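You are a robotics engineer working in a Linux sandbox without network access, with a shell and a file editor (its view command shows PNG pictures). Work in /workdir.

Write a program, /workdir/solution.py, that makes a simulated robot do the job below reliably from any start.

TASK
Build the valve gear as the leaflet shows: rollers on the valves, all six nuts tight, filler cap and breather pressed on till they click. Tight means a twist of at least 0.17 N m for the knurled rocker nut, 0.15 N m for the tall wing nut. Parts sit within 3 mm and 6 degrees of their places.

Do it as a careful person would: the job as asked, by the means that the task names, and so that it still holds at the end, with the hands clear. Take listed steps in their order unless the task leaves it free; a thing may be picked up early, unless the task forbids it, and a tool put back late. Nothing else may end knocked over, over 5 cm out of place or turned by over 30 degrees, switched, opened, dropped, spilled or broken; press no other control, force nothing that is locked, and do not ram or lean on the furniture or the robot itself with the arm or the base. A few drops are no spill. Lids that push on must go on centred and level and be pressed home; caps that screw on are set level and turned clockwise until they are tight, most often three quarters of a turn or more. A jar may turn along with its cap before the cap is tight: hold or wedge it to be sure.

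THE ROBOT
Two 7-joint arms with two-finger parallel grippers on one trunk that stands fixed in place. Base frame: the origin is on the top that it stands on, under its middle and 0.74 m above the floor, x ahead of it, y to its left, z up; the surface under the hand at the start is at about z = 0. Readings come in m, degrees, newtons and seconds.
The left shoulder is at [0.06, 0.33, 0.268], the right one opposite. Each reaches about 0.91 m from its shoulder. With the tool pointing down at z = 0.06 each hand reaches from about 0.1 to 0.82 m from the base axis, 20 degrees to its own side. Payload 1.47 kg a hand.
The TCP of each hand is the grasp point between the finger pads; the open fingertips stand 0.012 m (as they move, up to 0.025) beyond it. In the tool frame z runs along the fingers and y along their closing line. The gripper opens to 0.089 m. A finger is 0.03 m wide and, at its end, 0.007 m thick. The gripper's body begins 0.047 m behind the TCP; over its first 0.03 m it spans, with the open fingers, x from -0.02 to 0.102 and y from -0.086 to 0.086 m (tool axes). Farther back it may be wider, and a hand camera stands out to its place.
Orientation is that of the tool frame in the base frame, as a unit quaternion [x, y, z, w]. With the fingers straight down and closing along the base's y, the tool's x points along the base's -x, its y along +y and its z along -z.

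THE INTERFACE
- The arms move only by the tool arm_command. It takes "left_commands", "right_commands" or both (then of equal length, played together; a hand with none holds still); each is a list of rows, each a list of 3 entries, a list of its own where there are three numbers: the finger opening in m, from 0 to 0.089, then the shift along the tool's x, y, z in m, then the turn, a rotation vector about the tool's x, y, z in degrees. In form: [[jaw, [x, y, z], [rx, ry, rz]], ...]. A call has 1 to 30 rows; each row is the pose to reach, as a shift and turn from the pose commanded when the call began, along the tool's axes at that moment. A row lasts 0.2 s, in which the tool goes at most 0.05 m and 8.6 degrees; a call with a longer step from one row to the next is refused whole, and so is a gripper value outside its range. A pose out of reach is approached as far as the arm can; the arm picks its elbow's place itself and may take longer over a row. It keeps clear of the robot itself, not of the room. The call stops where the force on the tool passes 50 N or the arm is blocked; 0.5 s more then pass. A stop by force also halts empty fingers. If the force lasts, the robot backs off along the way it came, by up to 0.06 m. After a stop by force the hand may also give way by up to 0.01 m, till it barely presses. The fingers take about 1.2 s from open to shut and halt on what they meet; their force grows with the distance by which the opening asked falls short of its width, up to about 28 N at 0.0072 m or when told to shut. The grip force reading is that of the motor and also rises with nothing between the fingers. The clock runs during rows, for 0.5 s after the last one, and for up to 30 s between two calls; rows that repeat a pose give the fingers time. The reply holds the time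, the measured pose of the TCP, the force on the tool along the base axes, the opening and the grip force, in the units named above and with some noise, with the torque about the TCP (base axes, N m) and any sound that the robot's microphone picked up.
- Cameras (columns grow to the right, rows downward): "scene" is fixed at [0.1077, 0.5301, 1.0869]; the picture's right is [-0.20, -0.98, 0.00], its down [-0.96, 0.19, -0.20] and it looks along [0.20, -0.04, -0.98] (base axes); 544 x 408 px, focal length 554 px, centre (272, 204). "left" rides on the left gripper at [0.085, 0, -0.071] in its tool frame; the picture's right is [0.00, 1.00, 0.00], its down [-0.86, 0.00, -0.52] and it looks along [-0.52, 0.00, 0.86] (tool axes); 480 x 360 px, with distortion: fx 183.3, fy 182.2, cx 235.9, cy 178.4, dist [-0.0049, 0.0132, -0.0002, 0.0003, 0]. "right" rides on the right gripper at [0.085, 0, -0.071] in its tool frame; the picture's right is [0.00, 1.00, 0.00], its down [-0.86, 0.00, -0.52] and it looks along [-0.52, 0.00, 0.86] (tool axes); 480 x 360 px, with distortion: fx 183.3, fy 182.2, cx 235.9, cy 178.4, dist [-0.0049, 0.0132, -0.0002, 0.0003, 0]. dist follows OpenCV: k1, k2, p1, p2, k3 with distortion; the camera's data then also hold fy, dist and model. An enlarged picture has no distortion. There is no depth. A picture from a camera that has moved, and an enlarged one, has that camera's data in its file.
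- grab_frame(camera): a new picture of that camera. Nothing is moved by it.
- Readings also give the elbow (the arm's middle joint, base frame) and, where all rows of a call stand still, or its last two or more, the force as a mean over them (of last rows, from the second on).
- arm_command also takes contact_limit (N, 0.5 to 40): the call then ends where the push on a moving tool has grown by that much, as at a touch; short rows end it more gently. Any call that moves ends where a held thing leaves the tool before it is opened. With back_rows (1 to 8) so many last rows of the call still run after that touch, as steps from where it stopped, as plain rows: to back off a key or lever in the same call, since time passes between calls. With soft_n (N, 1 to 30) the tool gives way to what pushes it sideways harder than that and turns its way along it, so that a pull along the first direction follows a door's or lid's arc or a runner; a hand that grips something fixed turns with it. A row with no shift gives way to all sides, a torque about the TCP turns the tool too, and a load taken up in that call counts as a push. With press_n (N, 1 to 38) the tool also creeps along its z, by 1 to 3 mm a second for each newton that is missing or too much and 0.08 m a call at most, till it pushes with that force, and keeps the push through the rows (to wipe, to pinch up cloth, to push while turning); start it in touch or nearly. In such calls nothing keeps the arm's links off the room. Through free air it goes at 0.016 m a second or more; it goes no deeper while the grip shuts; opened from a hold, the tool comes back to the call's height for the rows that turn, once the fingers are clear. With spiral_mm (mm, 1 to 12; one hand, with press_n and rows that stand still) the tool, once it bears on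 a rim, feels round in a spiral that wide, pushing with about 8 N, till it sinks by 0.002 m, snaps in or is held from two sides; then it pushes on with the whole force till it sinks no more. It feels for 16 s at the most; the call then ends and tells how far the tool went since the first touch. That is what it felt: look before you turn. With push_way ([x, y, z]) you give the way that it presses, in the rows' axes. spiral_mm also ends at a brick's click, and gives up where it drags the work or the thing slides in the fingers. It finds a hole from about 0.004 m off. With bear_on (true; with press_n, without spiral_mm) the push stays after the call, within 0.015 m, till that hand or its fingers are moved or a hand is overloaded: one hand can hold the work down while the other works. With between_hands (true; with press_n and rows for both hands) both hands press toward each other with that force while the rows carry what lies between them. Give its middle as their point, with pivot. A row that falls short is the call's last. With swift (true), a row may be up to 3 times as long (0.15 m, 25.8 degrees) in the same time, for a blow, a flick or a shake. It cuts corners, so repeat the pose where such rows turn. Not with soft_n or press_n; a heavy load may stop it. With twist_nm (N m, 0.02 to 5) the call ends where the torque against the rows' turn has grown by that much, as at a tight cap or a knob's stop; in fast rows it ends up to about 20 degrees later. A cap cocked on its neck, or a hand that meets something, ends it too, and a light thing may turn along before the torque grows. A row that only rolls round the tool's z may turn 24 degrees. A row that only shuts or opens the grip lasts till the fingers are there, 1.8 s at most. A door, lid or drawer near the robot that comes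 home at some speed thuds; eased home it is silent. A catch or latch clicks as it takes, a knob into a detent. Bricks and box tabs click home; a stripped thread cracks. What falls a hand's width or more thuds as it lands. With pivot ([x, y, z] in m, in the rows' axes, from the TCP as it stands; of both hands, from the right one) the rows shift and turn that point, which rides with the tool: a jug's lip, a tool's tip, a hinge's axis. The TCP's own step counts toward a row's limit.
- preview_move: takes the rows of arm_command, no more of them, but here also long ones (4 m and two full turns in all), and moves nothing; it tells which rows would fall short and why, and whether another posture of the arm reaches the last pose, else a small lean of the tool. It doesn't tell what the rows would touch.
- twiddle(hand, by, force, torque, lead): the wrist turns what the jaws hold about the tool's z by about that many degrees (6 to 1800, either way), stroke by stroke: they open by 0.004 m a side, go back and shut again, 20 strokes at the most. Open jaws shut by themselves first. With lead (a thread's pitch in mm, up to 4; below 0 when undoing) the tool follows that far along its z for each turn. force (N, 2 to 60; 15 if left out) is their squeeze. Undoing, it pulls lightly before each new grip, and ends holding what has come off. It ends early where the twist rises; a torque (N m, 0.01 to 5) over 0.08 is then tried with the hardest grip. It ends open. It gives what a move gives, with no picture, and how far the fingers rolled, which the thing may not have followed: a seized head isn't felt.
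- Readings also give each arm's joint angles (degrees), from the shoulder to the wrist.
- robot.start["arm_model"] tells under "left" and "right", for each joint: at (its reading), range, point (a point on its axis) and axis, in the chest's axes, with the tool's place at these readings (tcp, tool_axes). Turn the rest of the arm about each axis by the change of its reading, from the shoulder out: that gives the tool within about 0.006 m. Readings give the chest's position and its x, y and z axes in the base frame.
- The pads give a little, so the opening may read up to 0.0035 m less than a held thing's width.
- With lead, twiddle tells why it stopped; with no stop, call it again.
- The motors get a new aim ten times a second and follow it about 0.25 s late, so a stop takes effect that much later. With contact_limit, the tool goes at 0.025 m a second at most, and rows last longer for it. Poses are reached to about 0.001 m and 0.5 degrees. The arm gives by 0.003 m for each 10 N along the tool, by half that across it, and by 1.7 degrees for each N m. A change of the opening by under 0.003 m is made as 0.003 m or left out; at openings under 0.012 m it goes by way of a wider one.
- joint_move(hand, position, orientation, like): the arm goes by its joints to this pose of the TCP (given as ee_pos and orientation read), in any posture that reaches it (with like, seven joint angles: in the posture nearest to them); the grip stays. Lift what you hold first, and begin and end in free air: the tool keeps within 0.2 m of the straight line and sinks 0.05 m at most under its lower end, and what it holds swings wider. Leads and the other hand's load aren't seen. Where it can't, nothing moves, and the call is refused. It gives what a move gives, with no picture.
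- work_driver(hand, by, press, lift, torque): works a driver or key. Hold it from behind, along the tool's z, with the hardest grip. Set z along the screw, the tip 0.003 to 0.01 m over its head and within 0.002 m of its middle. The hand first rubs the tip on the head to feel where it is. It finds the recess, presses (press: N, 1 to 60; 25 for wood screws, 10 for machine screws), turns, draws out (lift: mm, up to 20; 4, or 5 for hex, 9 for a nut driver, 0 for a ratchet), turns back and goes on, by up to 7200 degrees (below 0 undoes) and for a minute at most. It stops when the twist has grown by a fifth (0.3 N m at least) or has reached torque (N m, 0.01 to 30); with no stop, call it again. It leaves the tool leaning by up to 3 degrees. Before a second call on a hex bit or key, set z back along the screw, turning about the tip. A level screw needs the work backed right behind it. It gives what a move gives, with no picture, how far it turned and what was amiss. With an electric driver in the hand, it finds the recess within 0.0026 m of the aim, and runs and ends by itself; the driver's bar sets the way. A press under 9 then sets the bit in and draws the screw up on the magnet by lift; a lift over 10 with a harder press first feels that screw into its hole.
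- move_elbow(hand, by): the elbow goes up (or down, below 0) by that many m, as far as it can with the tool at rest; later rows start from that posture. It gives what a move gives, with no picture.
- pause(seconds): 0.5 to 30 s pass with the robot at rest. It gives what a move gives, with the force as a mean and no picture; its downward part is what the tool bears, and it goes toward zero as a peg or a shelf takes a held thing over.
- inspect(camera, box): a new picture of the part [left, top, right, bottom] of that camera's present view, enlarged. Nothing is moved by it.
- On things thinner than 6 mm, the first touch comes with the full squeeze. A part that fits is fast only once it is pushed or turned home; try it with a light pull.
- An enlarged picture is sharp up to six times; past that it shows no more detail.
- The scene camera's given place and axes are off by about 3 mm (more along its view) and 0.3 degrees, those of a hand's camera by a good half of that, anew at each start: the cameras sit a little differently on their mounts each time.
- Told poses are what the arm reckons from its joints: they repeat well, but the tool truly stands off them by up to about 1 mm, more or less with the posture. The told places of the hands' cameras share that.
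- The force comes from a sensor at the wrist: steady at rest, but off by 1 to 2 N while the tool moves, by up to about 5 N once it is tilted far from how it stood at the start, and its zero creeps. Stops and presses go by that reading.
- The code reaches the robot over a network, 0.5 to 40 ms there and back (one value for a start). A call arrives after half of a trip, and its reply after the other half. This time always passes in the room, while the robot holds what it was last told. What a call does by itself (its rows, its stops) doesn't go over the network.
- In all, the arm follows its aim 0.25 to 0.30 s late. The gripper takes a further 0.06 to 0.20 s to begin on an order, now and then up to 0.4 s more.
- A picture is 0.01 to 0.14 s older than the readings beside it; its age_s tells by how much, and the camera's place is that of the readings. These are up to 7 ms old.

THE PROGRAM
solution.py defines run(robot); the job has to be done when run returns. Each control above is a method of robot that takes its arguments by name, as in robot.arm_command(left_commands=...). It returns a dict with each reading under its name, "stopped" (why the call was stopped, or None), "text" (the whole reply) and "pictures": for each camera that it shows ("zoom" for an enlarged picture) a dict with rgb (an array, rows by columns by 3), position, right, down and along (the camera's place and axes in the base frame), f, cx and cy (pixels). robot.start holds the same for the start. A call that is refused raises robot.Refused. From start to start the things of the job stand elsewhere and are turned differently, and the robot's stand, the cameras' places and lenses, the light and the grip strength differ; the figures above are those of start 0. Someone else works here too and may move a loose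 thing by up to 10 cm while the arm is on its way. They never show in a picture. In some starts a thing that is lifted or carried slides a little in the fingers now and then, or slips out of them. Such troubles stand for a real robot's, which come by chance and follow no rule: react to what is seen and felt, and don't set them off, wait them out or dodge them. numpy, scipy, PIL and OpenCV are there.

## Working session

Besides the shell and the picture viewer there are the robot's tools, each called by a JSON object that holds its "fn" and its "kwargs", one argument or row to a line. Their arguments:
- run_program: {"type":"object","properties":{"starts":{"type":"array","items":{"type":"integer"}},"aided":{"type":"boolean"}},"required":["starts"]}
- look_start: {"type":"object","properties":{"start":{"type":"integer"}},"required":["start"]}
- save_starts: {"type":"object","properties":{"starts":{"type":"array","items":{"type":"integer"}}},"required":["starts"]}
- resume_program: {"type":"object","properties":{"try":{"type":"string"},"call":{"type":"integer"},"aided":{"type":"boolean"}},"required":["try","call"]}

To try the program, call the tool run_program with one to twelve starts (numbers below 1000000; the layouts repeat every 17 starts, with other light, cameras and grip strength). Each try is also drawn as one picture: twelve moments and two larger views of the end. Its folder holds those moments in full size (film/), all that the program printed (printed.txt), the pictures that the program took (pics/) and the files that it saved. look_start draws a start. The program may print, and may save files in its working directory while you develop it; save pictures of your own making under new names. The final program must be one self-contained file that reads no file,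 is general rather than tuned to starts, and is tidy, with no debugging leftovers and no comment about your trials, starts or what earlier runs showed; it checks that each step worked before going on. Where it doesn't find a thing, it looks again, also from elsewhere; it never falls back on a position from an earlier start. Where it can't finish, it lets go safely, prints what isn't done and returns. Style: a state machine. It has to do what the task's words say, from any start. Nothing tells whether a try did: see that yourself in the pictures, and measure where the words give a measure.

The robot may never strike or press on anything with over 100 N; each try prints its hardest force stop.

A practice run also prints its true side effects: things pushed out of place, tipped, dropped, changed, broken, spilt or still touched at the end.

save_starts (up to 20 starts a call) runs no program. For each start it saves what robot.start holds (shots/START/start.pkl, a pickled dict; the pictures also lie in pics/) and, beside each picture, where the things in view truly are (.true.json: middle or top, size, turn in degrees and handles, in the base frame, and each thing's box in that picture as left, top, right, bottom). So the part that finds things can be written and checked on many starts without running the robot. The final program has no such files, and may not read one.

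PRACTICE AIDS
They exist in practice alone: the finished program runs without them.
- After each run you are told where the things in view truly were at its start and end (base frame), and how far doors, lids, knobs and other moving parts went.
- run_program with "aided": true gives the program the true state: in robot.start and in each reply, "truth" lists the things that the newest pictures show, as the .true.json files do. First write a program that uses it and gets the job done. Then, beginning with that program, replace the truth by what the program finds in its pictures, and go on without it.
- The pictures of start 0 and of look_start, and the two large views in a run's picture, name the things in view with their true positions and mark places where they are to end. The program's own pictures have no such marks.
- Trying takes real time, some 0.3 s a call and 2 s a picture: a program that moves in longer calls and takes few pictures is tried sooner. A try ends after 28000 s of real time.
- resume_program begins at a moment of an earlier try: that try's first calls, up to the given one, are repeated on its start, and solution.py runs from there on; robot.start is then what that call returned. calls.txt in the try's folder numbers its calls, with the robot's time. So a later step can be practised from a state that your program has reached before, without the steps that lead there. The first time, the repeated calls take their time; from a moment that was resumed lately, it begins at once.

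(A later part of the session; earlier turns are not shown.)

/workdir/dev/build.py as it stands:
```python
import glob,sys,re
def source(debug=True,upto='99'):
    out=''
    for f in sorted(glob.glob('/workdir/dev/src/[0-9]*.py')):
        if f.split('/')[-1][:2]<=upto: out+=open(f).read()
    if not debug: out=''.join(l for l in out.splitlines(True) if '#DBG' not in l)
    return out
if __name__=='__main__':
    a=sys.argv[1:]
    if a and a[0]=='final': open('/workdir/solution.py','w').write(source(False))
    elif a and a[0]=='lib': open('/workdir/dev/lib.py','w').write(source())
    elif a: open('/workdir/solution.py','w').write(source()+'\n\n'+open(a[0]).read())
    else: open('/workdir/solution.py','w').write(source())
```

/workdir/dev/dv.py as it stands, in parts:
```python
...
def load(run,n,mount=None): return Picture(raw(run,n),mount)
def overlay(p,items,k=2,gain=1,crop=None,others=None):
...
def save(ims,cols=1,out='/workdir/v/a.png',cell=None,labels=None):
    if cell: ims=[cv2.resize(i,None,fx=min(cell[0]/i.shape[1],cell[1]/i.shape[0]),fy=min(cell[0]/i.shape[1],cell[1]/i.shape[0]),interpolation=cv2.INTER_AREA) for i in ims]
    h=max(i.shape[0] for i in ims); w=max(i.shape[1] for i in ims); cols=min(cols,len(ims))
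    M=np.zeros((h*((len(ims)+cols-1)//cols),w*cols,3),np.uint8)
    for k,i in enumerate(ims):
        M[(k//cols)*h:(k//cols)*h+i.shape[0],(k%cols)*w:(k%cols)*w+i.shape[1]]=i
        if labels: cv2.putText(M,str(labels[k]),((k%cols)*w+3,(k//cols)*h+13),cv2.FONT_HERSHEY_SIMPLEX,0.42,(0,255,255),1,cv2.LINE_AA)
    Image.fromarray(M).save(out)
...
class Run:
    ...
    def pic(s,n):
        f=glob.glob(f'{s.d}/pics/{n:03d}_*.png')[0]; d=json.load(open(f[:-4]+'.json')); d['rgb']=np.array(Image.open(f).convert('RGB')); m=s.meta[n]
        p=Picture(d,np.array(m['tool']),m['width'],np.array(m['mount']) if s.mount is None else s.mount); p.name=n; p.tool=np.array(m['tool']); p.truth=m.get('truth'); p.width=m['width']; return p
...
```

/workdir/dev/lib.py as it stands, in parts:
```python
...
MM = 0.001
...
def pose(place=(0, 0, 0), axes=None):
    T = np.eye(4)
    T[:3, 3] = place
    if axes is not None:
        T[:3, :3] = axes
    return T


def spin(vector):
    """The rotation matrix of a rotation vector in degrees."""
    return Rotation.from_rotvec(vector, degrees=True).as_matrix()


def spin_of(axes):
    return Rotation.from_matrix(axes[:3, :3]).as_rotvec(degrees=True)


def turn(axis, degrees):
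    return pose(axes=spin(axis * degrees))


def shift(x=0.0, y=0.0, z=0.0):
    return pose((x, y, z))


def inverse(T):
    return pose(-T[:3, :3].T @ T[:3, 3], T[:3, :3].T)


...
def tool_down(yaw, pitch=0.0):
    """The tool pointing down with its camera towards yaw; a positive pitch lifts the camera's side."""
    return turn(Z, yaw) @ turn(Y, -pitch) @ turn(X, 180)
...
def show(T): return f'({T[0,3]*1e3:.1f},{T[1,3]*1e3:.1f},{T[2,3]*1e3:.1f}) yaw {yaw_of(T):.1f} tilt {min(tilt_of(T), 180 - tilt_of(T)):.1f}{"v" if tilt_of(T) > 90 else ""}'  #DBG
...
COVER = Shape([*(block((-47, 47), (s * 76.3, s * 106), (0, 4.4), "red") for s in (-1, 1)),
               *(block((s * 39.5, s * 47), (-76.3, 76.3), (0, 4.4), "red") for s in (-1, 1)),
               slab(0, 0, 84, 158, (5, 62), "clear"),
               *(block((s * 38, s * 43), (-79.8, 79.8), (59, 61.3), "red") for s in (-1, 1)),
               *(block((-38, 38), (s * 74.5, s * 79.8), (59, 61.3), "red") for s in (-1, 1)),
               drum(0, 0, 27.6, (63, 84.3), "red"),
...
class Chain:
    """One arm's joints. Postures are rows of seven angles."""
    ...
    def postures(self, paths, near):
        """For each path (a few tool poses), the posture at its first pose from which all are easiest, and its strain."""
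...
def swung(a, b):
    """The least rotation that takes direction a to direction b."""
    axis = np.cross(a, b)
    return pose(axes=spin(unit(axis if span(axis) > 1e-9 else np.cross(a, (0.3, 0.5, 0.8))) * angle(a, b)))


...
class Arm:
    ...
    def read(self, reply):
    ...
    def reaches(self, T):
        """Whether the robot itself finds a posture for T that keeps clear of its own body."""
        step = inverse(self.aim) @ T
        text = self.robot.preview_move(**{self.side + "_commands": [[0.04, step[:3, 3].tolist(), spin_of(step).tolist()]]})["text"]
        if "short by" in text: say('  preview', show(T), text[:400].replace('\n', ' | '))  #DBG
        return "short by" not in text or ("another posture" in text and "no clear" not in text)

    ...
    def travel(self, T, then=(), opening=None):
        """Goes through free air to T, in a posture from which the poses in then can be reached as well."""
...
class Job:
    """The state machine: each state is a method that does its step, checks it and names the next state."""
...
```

```bash
cd /workdir && cat > dev/t3.py <<'E'
def run(robot):
    job = Job(robot); arm = job.arm
    job.idle_arm.travel(shift(0.25, -0.6, 0.36) @ tool_down(150))
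    rng = np.random.default_rng(int(abs(robot.start['pictures']['left']['rgb'].astype(int).sum())))
    out = []
    for a0 in rng.permutation([-70, -20, 30, 80]):
        u = spin(Z * a0) @ X
        arm.travel(pose(arm.chain.foot + 0.3 * u + 0.16 * Z) @ tool_down(180 + a0, 0))
        for k in range(130):
            a = a0 + rng.uniform(-25, 25); u = spin(Z * a) @ X
            r = rng.uniform(0.085, 0.19); lean = rng.uniform(0, 55); way = a + rng.normal(0, 55)
            d = -np.cos(np.radians(lean)) * Z - np.sin(np.radians(lean)) * (spin(Z * way) @ X)
            T = pose(arm.chain.foot + r * u + rng.uniform(0.02, 0.04) * Z) @ swung(-Z, d) @ tool_down(rng.uniform(0, 360))
            step = inverse(arm.aim) @ T
            text = robot.preview_move(left_commands=[[0.04, step[:3, 3].tolist(), spin_of(step).tolist()]])['text']
            out.append((T, arm.q, text))
    _pickle.dump((out, arm.chain.__dict__), open('probe.pkl', 'wb'))
E
python3 dev/build.py dev/t3.py; sed -n 380,440p runs/022_start44/log.txt | cut -c1-210
```

```text
  pre-grasp 540 <(426.2,385.8,0.7) yaw 9.6 tilt 0.1 m1101 e0.64 t0.80> [-0.1  0.2 -0.3]
  gripped 0.0272 [-0.9 -0.1  3.1] [-0.5 -0.  -0.2]
  true [ 0.2 -1.   0.3] yaw -1 tilt 0/0.1
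  hold 546 <(425.8,385.7,55.3) yaw 9.5 tilt 0.1 m746 e0.53 t0.78> [0.2 0.1 0.3] [ 0.  -0.   0.1] <(424.4,390.9,48.7) yaw 9.3 tilt 0.5 m325 e0.22 t0.77> [-5.1 -0.8  6.9] [ 0.3 -0.4  0.4]
1395 cpu81 FIT 5 cover
TROUBLE FIT the arm fell short by 0.147 m: stopped in row 5 (left hand): the held thing left the tool; the commanded pose is now the measured one
1396 cpu81 RECOVER 5 cover
  holding 0.0  (405.0,401.6,220.0) yaw -66.8 tilt 0.3v
1397 cpu81 SEARCH 5 cover
   recognised [550] 262 cover <(426.0,389.0,-0.1) yaw 9.9 tilt 0.2 m1367 e0.58 t0.92> cover:1367
   recognised [551] 27 knurled nut <(273.6,680.1,14.7) yaw 76.2 tilt 81.1 m29 e0.10 t1.00> d nut:29
   recognised [552] 40 breather <(418.0,530.4,19.6) yaw 90.1 tilt 89.5 m125 e0.56 t0.75> ather:125 d nut:38 guide:1
1399 cpu88 IDENTIFY 5 cover
known: r cap [255, 272, 29] 1.61; ather [361, 546, 21] 1.80; cover [426, 389, 42] 1.46; ather [434, 531, 20] 1.11;
1399 cpu88 CHOOSE 5 cover
1399 cpu88 MEASURE 5 cover
  examined cover [554, 556] <(426.4,388.4,0.3) yaw 10.0 tilt 0.1 m2454 e0.62 t0.81> from (426.0,389.0,-0.1) yaw 9.9 tilt 0.2
  examined breather [558, 560] <(416.4,534.8,14.7) yaw 92.3 tilt 89.3 m325 e0.62 t0.90> from (418.0,530.4,19.6) yaw 0.6 tilt 89.5
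  third view 562 <(416.5,534.8,15.0) yaw 1.8 tilt 89.2 m511 e0.63 t0.90>
1424 cpu95 PLAN 5 cover
  plan seat (426.6,388.3,93.1) yaw -140.0 tilt 0.1v pitch 0 open 0.04 0.1
1424 cpu95 PICK 5 cover
  pre-grasp 565 <(427.1,387.8,-0.1) yaw 10.2 tilt 0.1 m1096 e0.55 t0.86> [ 0.7 -0.6 -0.4]
  gripped 0.028 [ 0.4 -0.2  0.9] [0.1 0.3 0.6]
  true [ 0.4 -0.2  1.1] yaw -0 tilt 0/0.1
  hold 571 <(427.6,387.5,54.6) yaw 10.0 tilt 0.2 m949 e0.50 t0.86> [-0.2  0.2  0.2] [-0.1 -0.1  0.2] <(428.8,388.3,50.3) yaw 9.9 tilt 5.5 m514 e0.25 t0.83> [-1.7  0.1  4.5] [0.4 5.5 0.1]
1436 cpu96 FIT 5 cover
  swing (427.8,387.3,148.2) yaw -139.9 tilt 0.1v [   2.  -12.  -11.  144.   -3.   48. -146.] -> (290.0,492.8,217.9) yaw -149.7 tilt 0.2v [-62. -41.  23. 151.  16.  69. 160.] 1
  true [0.4 0.1 1.4] yaw -0 tilt 0/0.3
  hold 579 <(289.4,493.0,80.3) yaw 0.6 tilt 0.2 m685 e0.44 t0.76> [-0.2  0.   0.1] [ 0.  -0.1 -0.3] <(286.7,492.3,81.6) yaw 0.2 tilt 1.9 m654 e0.43 t0.77> [ 2.6  0.9 -1.1] [-0.6  1.4  0. ]
  head <(288.9,492.8,0.2) yaw 0.1 tilt 0.1 m19 e0.40 t0.42> [-0.8 -0.1 -0. ] error 1.6
  lowered 0 to 19.2 [ 1.1  1.  -1.2] [0.12, -0.1, -0.08] stopped in row 7 (left hand): the force on the tool changed by as much as was asked; the commanded pose now lies on the row's line, as far along as the t
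  spiral to 11.5 stopped in row 5 (left hand): it sank and bears again, or is held from two sides; the commanded pose is now the measured one [ 0.5  0.4 -0.8]
  true [ 0.1 -1.2  1.7] yaw -1 tilt 2/0.2
  hold 585 <(287.7,492.5,80.4) yaw -0.2 tilt 0.7 m631 e0.42 t0.76> [ 1.3 -0.  -0.3] [-0.   0.5  0.5] <(286.6,491.8,80.9) yaw -0.3 tilt 1.8 m767 e0.48 t0.78> [ 2.6 -0.  -0.8] [0.  1.6 0.7]
  head <(289.0,492.9,0.2) yaw 0.1 tilt 0.1 m-55 e0.39 t0.39> [-0.8  0.  -0. ] error 1.8
  lowered 1 to 19.0 [ 0.6  3.4 -0.7] [0.11, -0.04, -0.02] stopped in row 7 (left hand): the force on the tool changed by as much as was asked; the commanded pose now lies on the row's line, as far along as the 
  spiral to 11.7 stopped in row 5 (left hand): it sank and bears again, or is held from two sides; the commanded pose is now the measured one [-0.2  0.3 -0.4]
  true [-0.9 -1.6  2. ] yaw -1 tilt 4/0.2
  hold 591 <(290.5,492.6,80.8) yaw 0.0 tilt 0.3 m238 e0.25 t0.66> [-0.4 -0.2  0.1] [0.1 0.1 0. ] <(288.7,492.8,72.0) yaw 0.2 tilt 4.4 m179 e0.27 t0.61> [1.2 0.9 8.8] [-0.9 -4.2 -0.2]
  head <(289.2,493.1,0.1) yaw 0.1 tilt 0.1 m-139 e0.39 t0.34> [-0.6  0.2 -0.1] error 1.5
  lowered 2 to 18.6 [ 0.4  3.3 -0.9] [0.15, -0.12, -0.04] stopped in row 8 (left hand): the force on the tool changed by as much as was asked; the commanded pose now lies on the row's line, as far along as the 
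  spiral to 11.9 stopped in row 5 (left hand): it sank and bears again, or is held from two sides; the commanded pose is now the measured one [ 0.   0.1 -0.4]
  true [-1.7 -1.2  1.7] yaw -1 tilt 4/0.2
  hold 597 <(290.0,493.0,79.9) yaw -0.4 tilt 0.3 m262 e0.26 t0.67> [-0.1 -0.2  0.2] [0.1 0.1 0.4] <(284.9,489.5,91.1) yaw -0.2 tilt 1.9 m271 e0.27 t0.68> [  6.   -0.7 -11.1] [ 0.8 -1.5  0.2]
  head <(288.9,493.1,0.2) yaw 0.1 tilt 0.1 m-185 e0.37 t0.33> [-0.9  0.2 -0.1] error 2.1
  lowered 3 to 17.8 [ 0.5  2.8 -0.4] [0.07, -0.05, -0.01] stopped in row 8 (left hand): the force on the tool changed by as much as was asked; the commanded pose now lies on the row's line, as far along as the 
  spiral to 11.0 stopped in row 5 (left hand): it sank and bears again, or is held from two sides; the commanded pose is now the measured one [ 0.2  0.  -0.4]
TROUBLE FIT the cover does not go home
1490 cpu98 RECOVER 5 cover
  holding 0.028  (290.0,500.4,174.7) yaw -150.1 tilt 2.6v
1494 cpu98 FIT 5 cover
  true [-2.  -0.9  1.8] yaw -1 tilt 4/0.2
  hold 607 <(290.1,492.8,79.9) yaw 0.1 tilt 0.3 m247 e0.26 t0.67> [-0.2 -0.2  0.2] [0.1 0.1 0.1] <(282.0,488.1,89.9) yaw -0.3 tilt 0.9 m102 e0.23 t0.59> [ 9.1 -0.  -9.9] [ 0.1 -1.1  0.4]
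  head <(289.4,492.8,0.2) yaw 0.1 tilt 0.1 m-225 e0.36 t0.30> [-0.4 -0.1 -0.1] error 1.0
  lowered 0 to 18.6 [ 0.7  2.4 -0.4] [0.1, -0.06, -0.03] stopped in row 8 (left hand): the force on the tool changed by as much as was asked; the commanded pose now lies on the row's line, as far along as the t
  spiral to 10.9 stopped in row 5 (left hand): it sank and bears again, or is held from two sides; the commanded pose is now the measured one [ 0.4  0.8 -0.8]
  true [-2.  -1.1  2.7] yaw -2 tilt 4/0.2
  hold 613 <(290.1,493.2,81.1) yaw -0.1 tilt 0.2 m274 e0.26 t0.68> [-0.1 -0.1  0.1] [0.  0.  0.3] <(281.0,487.9,85.6) yaw -0.3 tilt 5.7 m295 e0.30 t0.65> [10.4  0.  -4.5] [-0.3  5.8  0.4]
  head <(288.9,492.8,0.1) yaw 0.1 tilt 0.0 m-204 e0.36 t0.33> [-0.9 -0.1 -0.1] error 1.6
  lowered 1 to 17.9 [ 1.2  1.2 -1.3] [0.06, -0.09, -0.08] stopped in row 8 (left hand): the force on the tool changed by as much as was asked; the commanded pose now lies on the row's line, as far along as the 
```

{"fn": "run_program", "kwargs": {
  "starts": [34,36,38,40],
  "aided": true
}}

```text
start 34: the program ran to its end; ended at 34 s after 534 calls; force stops 0; side effects: none; picture: runs/023_start34/film.png
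truly, at the start (base frame, m): pushrod middle [0.326, 0.33, 0.039], turned -90.0 degrees; rocker arm middle [0.149, 0.518, 0.01], turned 73.0 degrees; pushrod middle [0.326, 0.29, 0.039], turned -90.0 degrees; rocker arm middle [0.169, 0.434, 0.01], turned 106.0 degrees; pushrod middle [0.326, 0.25, 0.039], turned -90.0 degrees; rocker arm middle [0.347, 0.757, 0.018], turned -178.0 degrees; pushrod middle [0.326, 0.21, 0.039], turned -90.0 degrees; rocker arm middle [0.16, 0.661, 0.01], turned -102.0 degrees; pushrod guide middle [0.419, 0.496, 0.005], turned -39.0 degrees; pushrod guide middle [0.485, 0.507, 0.005], turned -98.0 degrees; cork gasket middle [0.45, 0.677, 0.014], turned -90.0 degrees; clear rocker cover middle [0.449, 0.33, 0.043], turned 81.0 degrees; knurled rocker nut middle [0.165, 0.588, 0.008], turned -62.0 degrees; knurled rocker nut middle [0.124, 0.716, 0.008], turned -72.0 degrees; knurled rocker nut middle [0.277, 0.734, 0.012], turned -64.0 degrees; knurled rocker nut middle [0.274, 0.68, 0.012], turned 73.0 degrees
truly, at the end (base frame, m): pushrod middle [0.326, 0.33, 0.039], turned -90.0 degrees; rocker arm middle [0.149, 0.518, 0.01], turned 73.0 degrees; pushrod middle [0.326, 0.29, 0.039], turned -90.0 degrees; rocker arm middle [0.169, 0.434, 0.01], turned 106.0 degrees; pushrod middle [0.326, 0.25, 0.039], turned -90.0 degrees; rocker arm middle [0.347, 0.757, 0.018], turned -178.0 degrees; pushrod middle [0.326, 0.21, 0.039], turned -90.0 degrees; rocker arm middle [0.16, 0.661, 0.01], turned -102.0 degrees; pushrod guide middle [0.419, 0.496, 0.005], turned -39.0 degrees; pushrod guide middle [0.485, 0.507, 0.005], turned -98.0 degrees; cork gasket middle [0.45, 0.677, 0.014], turned -90.0 degrees; clear rocker cover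 middle [0.449, 0.33, 0.043], turned 81.0 degrees; knurled rocker nut middle [0.165, 0.588, 0.008], turned -62.0 degrees; knurled rocker nut middle [0.124, 0.716, 0.008], turned -72.0 degrees; knurled rocker nut middle [0.277, 0.734, 0.012], turned -64.0 degrees; knurled rocker nut middle [0.274, 0.68, 0.012], turned 73.0 degrees

start 36: the program ran to its end; ended at 29 s after 531 calls; force stops 0; side effects: none; picture: runs/023_start36/film.png
truly, at the start (base frame, m): pushrod middle [0.276, -0.119, 0.039], turned -90.0 degrees; rocker arm middle [0.277, 0.358, 0.01], turned -94.0 degrees; pushrod middle [0.276, -0.159, 0.039], turned -90.0 degrees; rocker arm middle [0.17, 0.225, 0.013], turned -75.0 degrees; pushrod middle [0.276, -0.199, 0.039], turned -90.0 degrees; rocker arm middle [0.129, -0.033, 0.01], turned -75.0 degrees; pushrod middle [0.276, -0.239, 0.039], turned -90.0 degrees; pushrod guide middle [0.364, 0.035, 0.005], turned 7.0 degrees; pushrod guide middle [0.475, -0.232, 0.005], turned 86.0 degrees; cork gasket middle [0.4, 0.228, 0.014], turned -90.0 degrees; clear rocker cover middle [0.352, -0.117, 0.043], turned 94.0 degrees; knurled rocker nut middle [0.385, 0.079, 0.008], turned -38.0 degrees; knurled rocker nut middle [0.175, 0.277, 0.012], turned 60.0 degrees; knurled rocker nut middle [0.167, 0.335, 0.008], turned -95.0 degrees; tall wing nut middle [0.204, -0.124, 0.062], turned -90.0 degrees; tall wing nut middle [0.204, -0.234, 0.062], turned -90.0 degrees
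truly, at the end (base frame, m): pushrod middle [0.276, -0.119, 0.039], turned -90.0 degrees; rocker arm middle [0.277, 0.358, 0.01], turned -94.0 degrees; pushrod middle [0.276, -0.159, 0.039], turned -90.0 degrees; rocker arm middle [0.17, 0.225, 0.013], turned -75.0 degrees; pushrod middle [0.276, -0.199, 0.039], turned -90.0 degrees; pushrod middle [0.276, -0.239, 0.039], turned -90.0 degrees; pushrod guide middle [0.364, 0.035, 0.005], turned 7.0 degrees; pushrod guide middle [0.475, -0.232, 0.005], turned 86.0 degrees; cork gasket middle [0.4, 0.228, 0.014], turned -90.0 degrees; clear rocker cover middle [0.352, -0.117, 0.043], turned 94.0 degrees; knurled rocker nut middle [0.385, 0.079, 0.008], turned -38.0 degrees; knurled rocker nut middle [0.175, 0.277, 0.012], turned 60.0 degrees; knurled rocker nut middle [0.167, 0.335, 0.008], turned -95.0 degrees; tall wing nut middle [0.204, -0.124, 0.062], turned -90.0 degrees; tall wing nut middle [0.204, -0.234, 0.062], turned -90.0 degrees; oil filler cap middle [0.205, -0.175, 0.03], turned -75.0 degrees

start 38: the program ran to its end; ended at 31 s after 534 calls; force stops 0; side effects: none; picture: runs/023_start38/film.png
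truly, at the start (base frame, m): pushrod middle [0.276, 0.28, 0.039], turned -90.0 degrees; rocker arm middle [0.113, 0.696, 0.01], turned 74.0 degrees; pushrod middle [0.276, 0.24, 0.039], turned -90.0 degrees; rocker arm middle [0.191, 0.761, 0.01], turned 86.0 degrees; pushrod middle [0.276, 0.2, 0.039], turned -90.0 degrees; rocker arm middle [0.411, 0.417, 0.011], turned -110.0 degrees; pushrod middle [0.276, 0.16, 0.039], turned -90.0 degrees; rocker arm middle [0.068, 0.502, 0.01], turned 109.0 degrees; pushrod guide middle [0.359, 0.441, 0.005], turned -116.0 degrees; pushrod guide middle [0.437, 0.42, 0.005], turned -117.0 degrees; cork gasket middle [0.392, 0.575, 0.01], turned 79.0 degrees; clear rocker cover middle [0.412, 0.253, 0.043], turned -90.0 degrees; knurled rocker nut middle [0.33, 0.725, 0.011], turned 90.0 degrees; knurled rocker nut middle [0.125, 0.401, 0.008], turned -99.0 degrees; knurled rocker nut middle [0.302, 0.442, 0.008], turned 173.0 degrees; knurled rocker nut middle [0.049, 0.591, 0.008], turned 157.0 degrees
truly, at the end (base frame, m): pushrod middle [0.276, 0.28, 0.039], turned -90.0 degrees; rocker arm middle [0.113, 0.696, 0.01], turned 74.0 degrees; pushrod middle [0.276, 0.24, 0.039], turned -90.0 degrees; rocker arm middle [0.191, 0.761, 0.01], turned 86.0 degrees; pushrod middle [0.276, 0.2, 0.039], turned -90.0 degrees; rocker arm middle [0.411, 0.417, 0.011], turned -110.0 degrees; pushrod middle [0.276, 0.16, 0.039], turned -90.0 degrees; rocker arm middle [0.068, 0.502, 0.01], turned 109.0 degrees; pushrod guide middle [0.359, 0.441, 0.005], turned -116.0 degrees; pushrod guide middle [0.437, 0.42, 0.005], turned -117.0 degrees; cork gasket middle [0.392, 0.575, 0.01], turned 79.0 degrees; clear rocker cover middle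 [0.412, 0.253, 0.043], turned -90.0 degrees; knurled rocker nut middle [0.33, 0.725, 0.011], turned 90.0 degrees; knurled rocker nut middle [0.125, 0.401, 0.008], turned -99.0 degrees; knurled rocker nut middle [0.049, 0.591, 0.008], turned 157.0 degrees; tall wing nut middle [0.204, 0.275, 0.062], turned -90.0 degrees

start 40: the program ran to its end; ended at 24 s after 531 calls; force stops 0; side effects: none; picture: runs/023_start40/film.png
truly, at the start (base frame, m): pushrod middle [0.326, 0.23, 0.039], turned -90.0 degrees; rocker arm middle [0.35, 0.696, 0.013], turned -179.0 degrees; pushrod middle [0.326, 0.19, 0.039], turned -90.0 degrees; rocker arm middle [0.155, 0.692, 0.01], turned -39.0 degrees; pushrod middle [0.326, 0.15, 0.039], turned -90.0 degrees; rocker arm middle [0.134, 0.527, 0.01], turned -136.0 degrees; pushrod middle [0.326, 0.11, 0.039], turned -90.0 degrees; rocker arm middle [0.266, 0.531, 0.012], turned 79.0 degrees; pushrod guide middle [0.187, 0.305, 0.005], turned 141.0 degrees; pushrod guide middle [0.491, 0.419, 0.005], turned 56.0 degrees; cork gasket middle [0.45, 0.577, 0.014], turned -90.0 degrees; clear rocker cover middle [0.426, 0.177, 0.043], turned -76.0 degrees; knurled rocker nut middle [0.333, 0.523, 0.008], turned -83.0 degrees; knurled rocker nut middle [0.141, 0.629, 0.008], turned -49.0 degrees; knurled rocker nut middle [0.267, 0.586, 0.012], turned -87.0 degrees; knurled rocker nut middle [0.365, 0.478, 0.008], turned 90.0 degrees
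truly, at the end (base frame, m): pushrod middle [0.326, 0.23, 0.039], turned -90.0 degrees; rocker arm middle [0.35, 0.696, 0.013], turned -179.0 degrees; pushrod middle [0.326, 0.19, 0.039], turned -90.0 degrees; rocker arm middle [0.155, 0.692, 0.01], turned -39.0 degrees; pushrod middle [0.326, 0.15, 0.039], turned -90.0 degrees; rocker arm middle [0.134, 0.527, 0.01], turned -136.0 degrees; pushrod middle [0.326, 0.11, 0.039], turned -90.0 degrees; rocker arm middle [0.266, 0.531, 0.012], turned 79.0 degrees; pushrod guide middle [0.187, 0.305, 0.005], turned 141.0 degrees; pushrod guide middle [0.491, 0.419, 0.005], turned 56.0 degrees; cork gasket middle [0.45, 0.577, 0.014], turned -90.0 degrees; clear rocker cover middle [0.426, 0.177, 0.043], turned -76.0 degrees; knurled rocker nut middle [0.333, 0.523, 0.008], turned -83.0 degrees; knurled rocker nut middle [0.141, 0.629, 0.008], turned -49.0 degrees; knurled rocker nut middle [0.267, 0.586, 0.012], turned -87.0 degrees; knurled rocker nut middle [0.365, 0.478, 0.008], turned 90.0 degrees
```

```bash
cd /workdir && cat > dev/d4.py <<'E'
from dv import *
D=[]
for f in sorted(glob.glob('runs/023_*/probe.pkl')):
    out,d=pickle.load(open(f,'rb')); ch=Chain.__new__(Chain); ch.__dict__=d
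    for k in range(0,len(out),130):
        o=out[k:k+130]; q,st=ch.postures([[T] for T,_,_ in o],o[0][1])
        room=ch.room(q)
        for (T,q0,text),qq,s,r in zip(o,q,st,room):
            ok="short by" not in text or ("another posture" in text and "no clear" not in text)
            D.append((shift(*-ch.foot)@T,ok,s,r,qq,text))
pickle.dump(D,open('dev/probe.pkl','wb'))
import re
print(Counter(re.sub(r'[-0-9.]+','#',d[5])[:210].split('\n')[0] for d in D).most_common(8))
ok=np.array([d[1] for d in D]); st=np.array([d[2] for d in D]); room=np.array([d[3] for d in D])
for a,b in zip([0,0.5,1,1.5,2,2.5,3,4,6,100],[0.5,1,1.5,2,2.5,3,4,6,100,np.inf]):
    m=(st>=a)&(st<=b); print('strain',a,b,m.sum(),ok[m].mean().round(2) if m.any() else '')
for a in np.arange(-0.03,0.05,0.005):
    m=(room>=a)&(room<a+0.005)&np.isfinite(st); print('room',round(a,3),m.sum(),ok[m].mean().round(2) if m.any() else '',end=' | ')
E
./py dev/d4.py; sed -n 440,452p runs/022_start44/log.txt | cut -c1-150; grep -n "check" runs/022_start44/log.txt | tail -8 | cut -c1-170
```

```text
[('every row is in reach', 638), ("left hand would fall short: row # (row #: the arm would meet the robot's body; short by # m and # degrees; no clear posture reaches the last pose from here)", 342), ("left hand would fall short: row # (row #: the arm would meet the robot's body; short by # m and # degrees; no clear posture reaches the last pose from here; it does with the tool turned by [#, #, #] degrees abo", 307), ("left hand would fall short: row # (row #: the arm would meet the robot's body; short by # m and # degrees; another posture of the arm reaches the last pose)", 297), ('left hand would fall short: row # (row #: joint #, # at its end (# is at the shoulder); short by # m and # degrees; another posture of the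 arm reaches the last pose)', 283), ('left hand would fall short: row # (row #: joint #, # at its end (# is at the shoulder); short by # m and # degrees; no clear posture reaches the last pose from here)', 93), ('left hand would fall short: row # (row #: joint #, # at its end (# is at the shoulder); short by # m and # degrees; no clear posture reaches the last pose from here; it does with the tool turned by [#, #, #] de', 76), ('left hand would fall short: row # (row #: joint # at its end (# is at the shoulder); short by # m and # degrees; no clear posture reaches the last pose from here; it does with the tool turned by [#, #, #] degre', 16)]
strain 0 0.5 632 0.88
strain 0.5 1 428 0.78
strain 1 1.5 249 0.66
strain 1.5 2 169 0.48
strain 2 2.5 124 0.27
strain 2.5 3 82 0.16
strain 3 4 104 0.12
strain 4 6 122 0.15
strain 6 100 163 0.1
strain 100 inf 7 0.0
room -0.03 31 0.13 | room -0.025 34 0.03 | room -0.02 49 0.1 | room -0.015 48 0.12 | room -0.01 67 0.13 | room -0.005 74 0.14 | room 0.0 103 0.18 | room 0.005 129 0.2 | room 0.01 144 0.4 | room 0.015 138 0.58 | room 0.02 138 0.51 | room 0.025 154 0.7 | room 0.03 126 0.87 | room 0.035 121 0.83 | room 0.04 97 0.96 | room 0.045 66 0.98 |   lowered 1 to 17.9 [ 1.2  1.2 -1.3] [0.06, -0.09, -0.08] stopped in row 8 (left hand): the force on the tool changed by as much as was asked; the com
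  spiral to 12.6 stopped in row 5 (left hand): it sank and bears again, or is held from two sides; the commanded pose is now the measured one [ 0.1  0
  true [-2.5 -1.4  2.6] yaw -3 tilt 5/0.2
  hold 619 <(289.8,493.3,80.2) yaw 0.1 tilt 0.3 m185 e0.25 t0.63> [-0.  -0.2  0.1] [0.1 0.  0.5] <(281.3,488.8,91.2) yaw 0.4 tilt 0.5 m127 e0.20 t0.64
  head <(289.0,493.0,0.3) yaw 0.2 tilt 0.1 m-188 e0.41 t0.31> [-0.7  0.1  0.1] error 1.0
  lowered 2 to 17.4 [ 0.6  3.  -1.1] [0.15, -0.04, -0.04] stopped in row 8 (left hand): the force on the tool changed by as much as was asked; the com
  spiral to 11.2 stopped in row 5 (left hand): it sank and bears again, or is held from two sides; the commanded pose is now the measured one [ 0.4  0
  true [-2.4 -0.9  3.4] yaw -4 tilt 5/0.3
  hold 626 <(290.6,492.7,80.4) yaw -0.3 tilt 0.2 m192 e0.25 t0.63> [ 0.1 -0.1  0.1] [-0.   0.1  0.8] <(278.2,485.2,91.1) yaw 1.0 tilt 5.3 m126 e0.23 t
  head <(289.0,492.5,0.2) yaw 0.1 tilt 0.1 m-188 e0.39 t0.32> [-0.8 -0.4 -0. ] error 2.3
  lowered 3 to 17.3 [ 0.1  2.7 -0.7] [0.1, -0.03, 0.02] stopped in row 8 (left hand): the force on the tool changed by as much as was asked; the comma
  spiral to 10.4 stopped in row 5 (left hand): it sank and bears again, or is held from two sides; the commanded pose is now the measured one [ 0.2  0
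TROUBLE FIT the cover does not go home
319:  check [459] <(290.0,511.8,95.0) yaw -1.1 tilt 2.2 m109 e0.78 t0.96> [ 0.2 -1.   0.7] 2.2 [ 0.2  0.2 -0.7] yaw 149 tilt 0/0.1
355:  check [510] <(290.3,552.2,95.0) yaw 1.4 tilt 1.8 m98 e0.70 t0.94> [ 0.7 -0.6  0.7] 1.8 [ 0.4 -0.8 -0.7] yaw -79 tilt 0/0.1
373:  check [533] <(291.0,492.4,50.0) yaw 0.3 tilt 0.6 m950 e0.75 t0.97> [ 1.2 -0.4 -0.3] 0.6 [ 1.2 -0.8 -0.2] yaw -0 tilt 0/0.1
498:  check [688] <(290.1,493.2,54.0) yaw 0.1 tilt 0.4 m666 e0.50 t0.73> [ 0.3  0.4 -0.2] 0.4 [0.2 0.2 0.6] yaw -0 tilt 0/0.1
539:  check [788] <(289.8,396.7,58.5) yaw 156.3 tilt 0.1 m114 e0.67 t0.76> [-0.3 -0.1 -0.1] 0.2 [-0.2 36.2  3.9] yaw -159 tilt 0/0.1
579:  check [884] <(289.6,589.3,59.7) yaw -27.3 tilt 0.4 m103 e0.66 t0.68> [0.1 0.5 1. ] 1.6 [  0.5 -36.8   3.8] yaw -50 tilt 0/0.1
615:  check [931] <(289.5,441.3,119.2) yaw 14.3 tilt 0.5 m163 e0.71 t0.98> [-0.6  0.5  0.5] 0.5 
637:  check [964] <(291.1,491.2,127.6) yaw -164.8 tilt 1.7 m193 e0.71 t0.98> [ 1.2 -1.6 -2. ] 1.8 
```

```bash
cd /workdir && for s in 34 35 36 37 38 39 40 41 42 43 44; do echo -n "$s: "; awk '/FIT 3 cover/{f=1} /FASTEN 3 cover/{f=0} f' runs/020_start$s/log.txt | grep -E "lowered|spiral" | awk '{printf "%s %s %s; ", $1, $3, ($1=="lowered"? $4:"")}'; echo; done; cat > dev/d5.py <<'E'
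from dv import *
r=Run('022_start44'); ims=[]
for n,T in ((579,shift(.2894,.4930,.0803)@turn(Z,0.6)),(607,shift(.2901,.4928,.0799)@turn(Z,0.1))):
    p=r.pic(n); ims.append(overlay(p,[(COVER,T)],k=1.4,gain=1.3))
save(ims,2)
E
./py dev/d5.py
```

```text
34: lowered to 0.5; 
35: lowered to 0.2; 
36: lowered to 0.0; 
37: lowered to -0.4; 
38: lowered to -0.2; 
39: lowered to 24.2; spiral -1.1 ; 
40: lowered to -0.0; 
41: lowered to -0.3; 
42: lowered to 0.5; 
43: lowered to 0.6; 
44: lowered to 1.9; 
```

View /workdir/v/a.png

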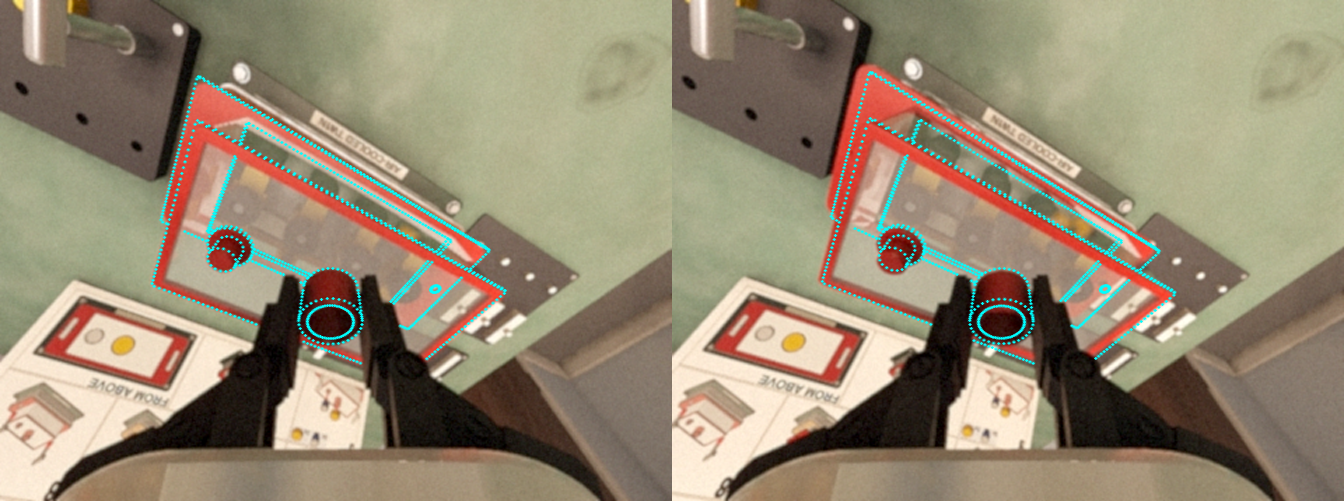

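```bash
cd /workdir && cat > dev/d6.py <<'E'
import glob,re,sys,numpy as np
for f in sorted(glob.glob(f'runs/{sys.argv[1]}_*/log.txt')):
    L=open(f).read().split('\n'); kind='';n=0;bad=0
    for i,l in enumerate(L):
        m=re.match(r'\d+ cpu\d+ \w+ \d+ (.*)',l)
        if m: kind=m.group(1)
        m=re.match(r'  true \[(.*)\] yaw (\S+) tilt (\S+)/(\S+)',l)
        if m:
            n+=1; d=np.array([float(x) for x in m.group(1).split()]); yaw=float(m.group(2)); t=float(m.group(3)) if m.group(3)!='None' else 0; t2=float(m.group(4))
            if kind=='wing nut': continue
            yaw=0 if kind in('pushrod','knurled nut') else min(abs(yaw),abs(180-abs(yaw)))
            if (np.abs(d).max()>2.2 or yaw>2 or abs(min(t,180-t)-min(t2,180-t2))>2.5) and (kind!='cover' or bad<1):
                bad+=kind=='cover'
                h=re.findall(r'(m-?\d+ e\S+) t\S+ (\[.*?\]) (\[.*?\])',L[i+1])
                print(f[9:16],i+1,kind,l[7:],'|',re.sub(r' +',' ',' '.join(' '.join(x) for x in h)))
    print(f[9:16],n,'holds')
E
python3 dev/d6.py 022 | cut -c1-220
```

```text
start34 19 holds
start35 59 pushrod [-0.5 -0.8  2.3] yaw 0 tilt 0/0.1 | m52 e0.62 [-1.1 0. 0. ] [-0.1 -0.1 -0. ] m80 e0.73 [ 7.3 0.3 -14.5] [-0.5 23.9 0.5]
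start35 10 holds
start36 27 holds
start37 100 pushrod [0.7 0.6 2.3] yaw -11 tilt 0/0.3 | m81 e0.66 [-1. 0.1 -0. ] [-0. -0.2 -0. ] m97 e0.51 [ 32.5 0.1 -13.1] [-0.1 48. 0.2]
start37 222 rocker [-0.6 -1.3  1.3] yaw -1 tilt 18/9.1 | m146 e0.48 [-0.6 0.2 -0.2] [-0.1 -0. 0.2] m236 e0.70 [-3. 0.3 -0.1] [-0.8 -8.5 0.7]
start37 225 rocker [-0.3 -0.7  1.5] yaw -0 tilt 9/0.2 | m113 e0.42 [ 0.2 0.1 -0.2] [-0.1 -0.1 0.2] m202 e0.66 [-2.2 0.3 -0.4] [-1.1 -8.2 0.1]
start37 30 holds
start38 97 pushrod [-0.1  0.   2.3] yaw 2 tilt 0/0.4 | m67 e0.65 [ 0.4 -0.4 -0.1] [0.2 0. 0.2] m82 e0.68 [30.4 -0.7 -3.4] [ 0.4 48.9 -0.6]
start38 115 pushrod [0.2 0.1 2.4] yaw 6 tilt 0/0.3 | m64 e0.61 [ 0.3 -0.5 0. ] [0.4 0. 0.5] m73 e0.59 [32.5 -0.3 2.4] [ 0.2 40.4 -0.2]
start38 28 holds
start39 65 pushrod [0.1 1.1 2.4] yaw -6 tilt 0/0.3 | m51 e0.53 [ 0.3 -0. 0.1] [-0. 0. -0.] m58 e0.57 [19.8 -0.4 0.2] [ 0.3 23.8 -0.4]
start39 80 pushrod [ 1.6  2.3 -0.9] yaw -15 tilt 0/0.1 | m47 e0.63 [-1.8 0.2 -0. ] [-0.6 -0.3 0. ] m74 e0.74 [ 3.8 0.1 -9.5] [-0.3 25.7 0.4]
start39 182 rocker [ 2.3  0.4 -5.1] yaw 0 tilt 2/0.2 | m-8 e0.24 [-0.5 -0.2 0.2] [-0. 0. -0.] m168 e0.63 [ 1.1 -0.2 8. ] [ 0.3 -1.5 0.1]
start39 19 holds
start40 73 pushrod [-2.7 -0.  -0.1] yaw 4 tilt 0/0.1 | m70 e0.63 [0. 0.5 0.1] [-0.3 -0. -0. ] m89 e0.50 [21.2 0.2 2.1] [ 0.1 35.3 -0.1]
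start40 8 holds
start41 20 holds
start42 11 holds
start43 10 holds
start44 418 cover [-0.9 -1.6  2. ] yaw -1 tilt 4/0.2 | m238 e0.25 [-0.4 -0.2 0.1] [0.1 0.1 0. ] m179 e0.27 [1.2 0.9 8.8] [-0.9 -4.2 -0.2]
start44 51 holds
start45 10 holds
```

```bash
cd /workdir && cat > dev/d7.py <<'E'
from dv import *
D=pickle.load(open('dev/probe.pkl','rb'))
T=np.array([d[0] for d in D]); ok=np.array([d[1] for d in D]); st=np.array([d[2] for d in D]); room=np.array([d[3] for d in D])
P=np.array([(x,y,z) for x in (-40,0,40,85) for y in (0,30,60) for z in (0,-40,-80,-120,-160,-200,-250)])*MM
def dist(top,lo=0.0):
    d=[]
    for s in (1,-1):
        W=(P*(1,s,1))@T[:,:3,:3].transpose(0,2,1)+T[:,None,:3,3]
        d.append(np.linalg.norm(W-np.clip(W[...,2:],lo,top)*Z,axis=2))
    return np.minimum(*d)
for top in (0.1,0.15,0.2,0.27,0.33):
    d=dist(top); r=d[ok].min(0); viol=(d<r)
    print(top,'explained',viol.any(1)[~ok].mean().round(2))
d=dist(0.27); r=d[ok].min(0); viol=d<r; left=~ok.copy()
for _ in range(8):
    k=(viol&left[:,None]).sum(0).argmax(); print((P[k]/MM).round(),round(r[k]/MM),(viol[:,k]&left).sum(),np.sort(d[ok][:,k])[:6].round(3)); left&=~viol[:,k]
print('left',left.sum(),'of',(~ok).sum(), 'strain of left',np.percentile(st[left],[10,25,50,75]).round(2))
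m=(d-r).min(1)
for a in np.arange(0,0.05,0.005):
    k=(m>=a)&(m<a+0.005); print(round(a,3),k.sum(),ok[k].mean().round(2),end=' | ')
print()
for i in np.nonzero(left&(m>0.02))[0][:12]: print(show(T[i]),D[i][4].round(),round(st[i],1),D[i][5][38:150])
E
./py dev/d7.py
```

```text
0.1 explained 0.84
0.15 explained 0.84
0.2 explained 0.84
0.27 explained 0.84
0.33 explained 0.84
[  0.  30. -40.] 101 404 [0.101 0.102 0.105 0.106 0.106 0.106]
[ 85.   0. -80.] 86 128 [0.086 0.086 0.089 0.089 0.09  0.091]
[  0.  60. -80.] 90 56 [0.09  0.093 0.094 0.094 0.095 0.095]
[ 0. 60.  0.] 69 46 [0.069 0.072 0.073 0.074 0.074 0.075]
[-40.   0. -80.] 85 26 [0.085 0.086 0.09  0.09  0.09  0.09 ]
[40. 60.  0.] 51 17 [0.051 0.054 0.055 0.058 0.06  0.06 ]
[-40.  60.   0.] 48 9 [0.048 0.05  0.05  0.05  0.051 0.051]
[ 85.  30. -80.] 67 5 [0.067 0.067 0.068 0.068 0.069 0.069]
left 158 of 849 strain of left [0.05 0.3  0.82 1.59]
0.0 128 0.55 | 0.005 99 0.59 | 0.01 106 0.79 | 0.015 97 0.96 | 0.02 92 0.98 | 0.025 93 1.0 | 0.03 113 0.99 | 0.035 110 0.99 | 0.04 90 1.0 | 0.045 79 0.99 | 
(-7.2,-187.0,28.2) yaw -52.7 tilt 37.6v [ 97.   4.  -1. 153.  -4.  60.  40.] 22.6  1: the arm would meet the robot's body; short by 0.029 m and 25.0 degrees; no clear posture reaches the last po
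(-0.8,-127.0,23.2) yaw 58.0 tilt 47.8v [  7. -24. 108. 159.  13.  63. 153.] 11.8  1: the arm would meet the robot's body; short by 0.048 m and 15.0 degrees; no clear posture reaches the last po
(123.4,-53.4,39.3) yaw -131.7 tilt 35.1v [  19.  -10.   -3.  166.    5.   59. -125.] 0.0  1: the arm would meet the robot's body; short by 0.065 m and 23.0 degrees; no clear posture reaches the last po
(62.0,-124.7,34.8) yaw 154.5 tilt 53.3v [100.   4.   2. 161. -27.  66. -70.] 10.0  1: the arm would meet the robot's body; short by 0.011 m and 4.0 degrees; no clear posture reaches the last pos
(21.3,-175.5,22.6) yaw 60.5 tilt 30.7v [ 47. -34.  79. 173.  20.  41. 155.] 2.0  1: the arm would meet the robot's body; short by 0.012 m and 4.0 degrees; no clear posture reaches the last pos
(-7.7,-185.0,37.8) yaw 113.0 tilt 47.9v [ 148.   12.  -39.  149.   -7.   68. -146.] 14.4  1: the arm would meet the robot's body; short by 0.069 m and 17.0 degrees; no clear posture reaches the last po
(20.3,-188.1,30.6) yaw -179.1 tilt 40.6v [ 91.   6.   4. 152. -12.  62. -68.] 22.2  1: the arm would meet the robot's body; short by 0.086 m and 41.0 degrees; no clear posture reaches the last po
(1.4,-158.1,21.1) yaw 71.2 tilt 50.3v [-11. -29. 119. 150.  15.  68. 156.] 24.8  1: the arm would meet the robot's body; short by 0.044 m and 13.0 degrees; no clear posture reaches the last po
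(55.3,-140.5,32.4) yaw 146.8 tilt 48.1v [  91.    4.    4.  159.  -22.   64. -100.] 17.6  1: the arm would meet the robot's body; short by 0.033 m and 9.0 degrees; no clear posture reaches the last pos
(9.3,-186.9,26.0) yaw 27.9 tilt 32.3v [ 98.  -4.   6. 163. -20.  52. 150.] 12.2  1: the arm would meet the robot's body; short by 0.023 m and 10.0 degrees; no clear posture reaches the last po
```

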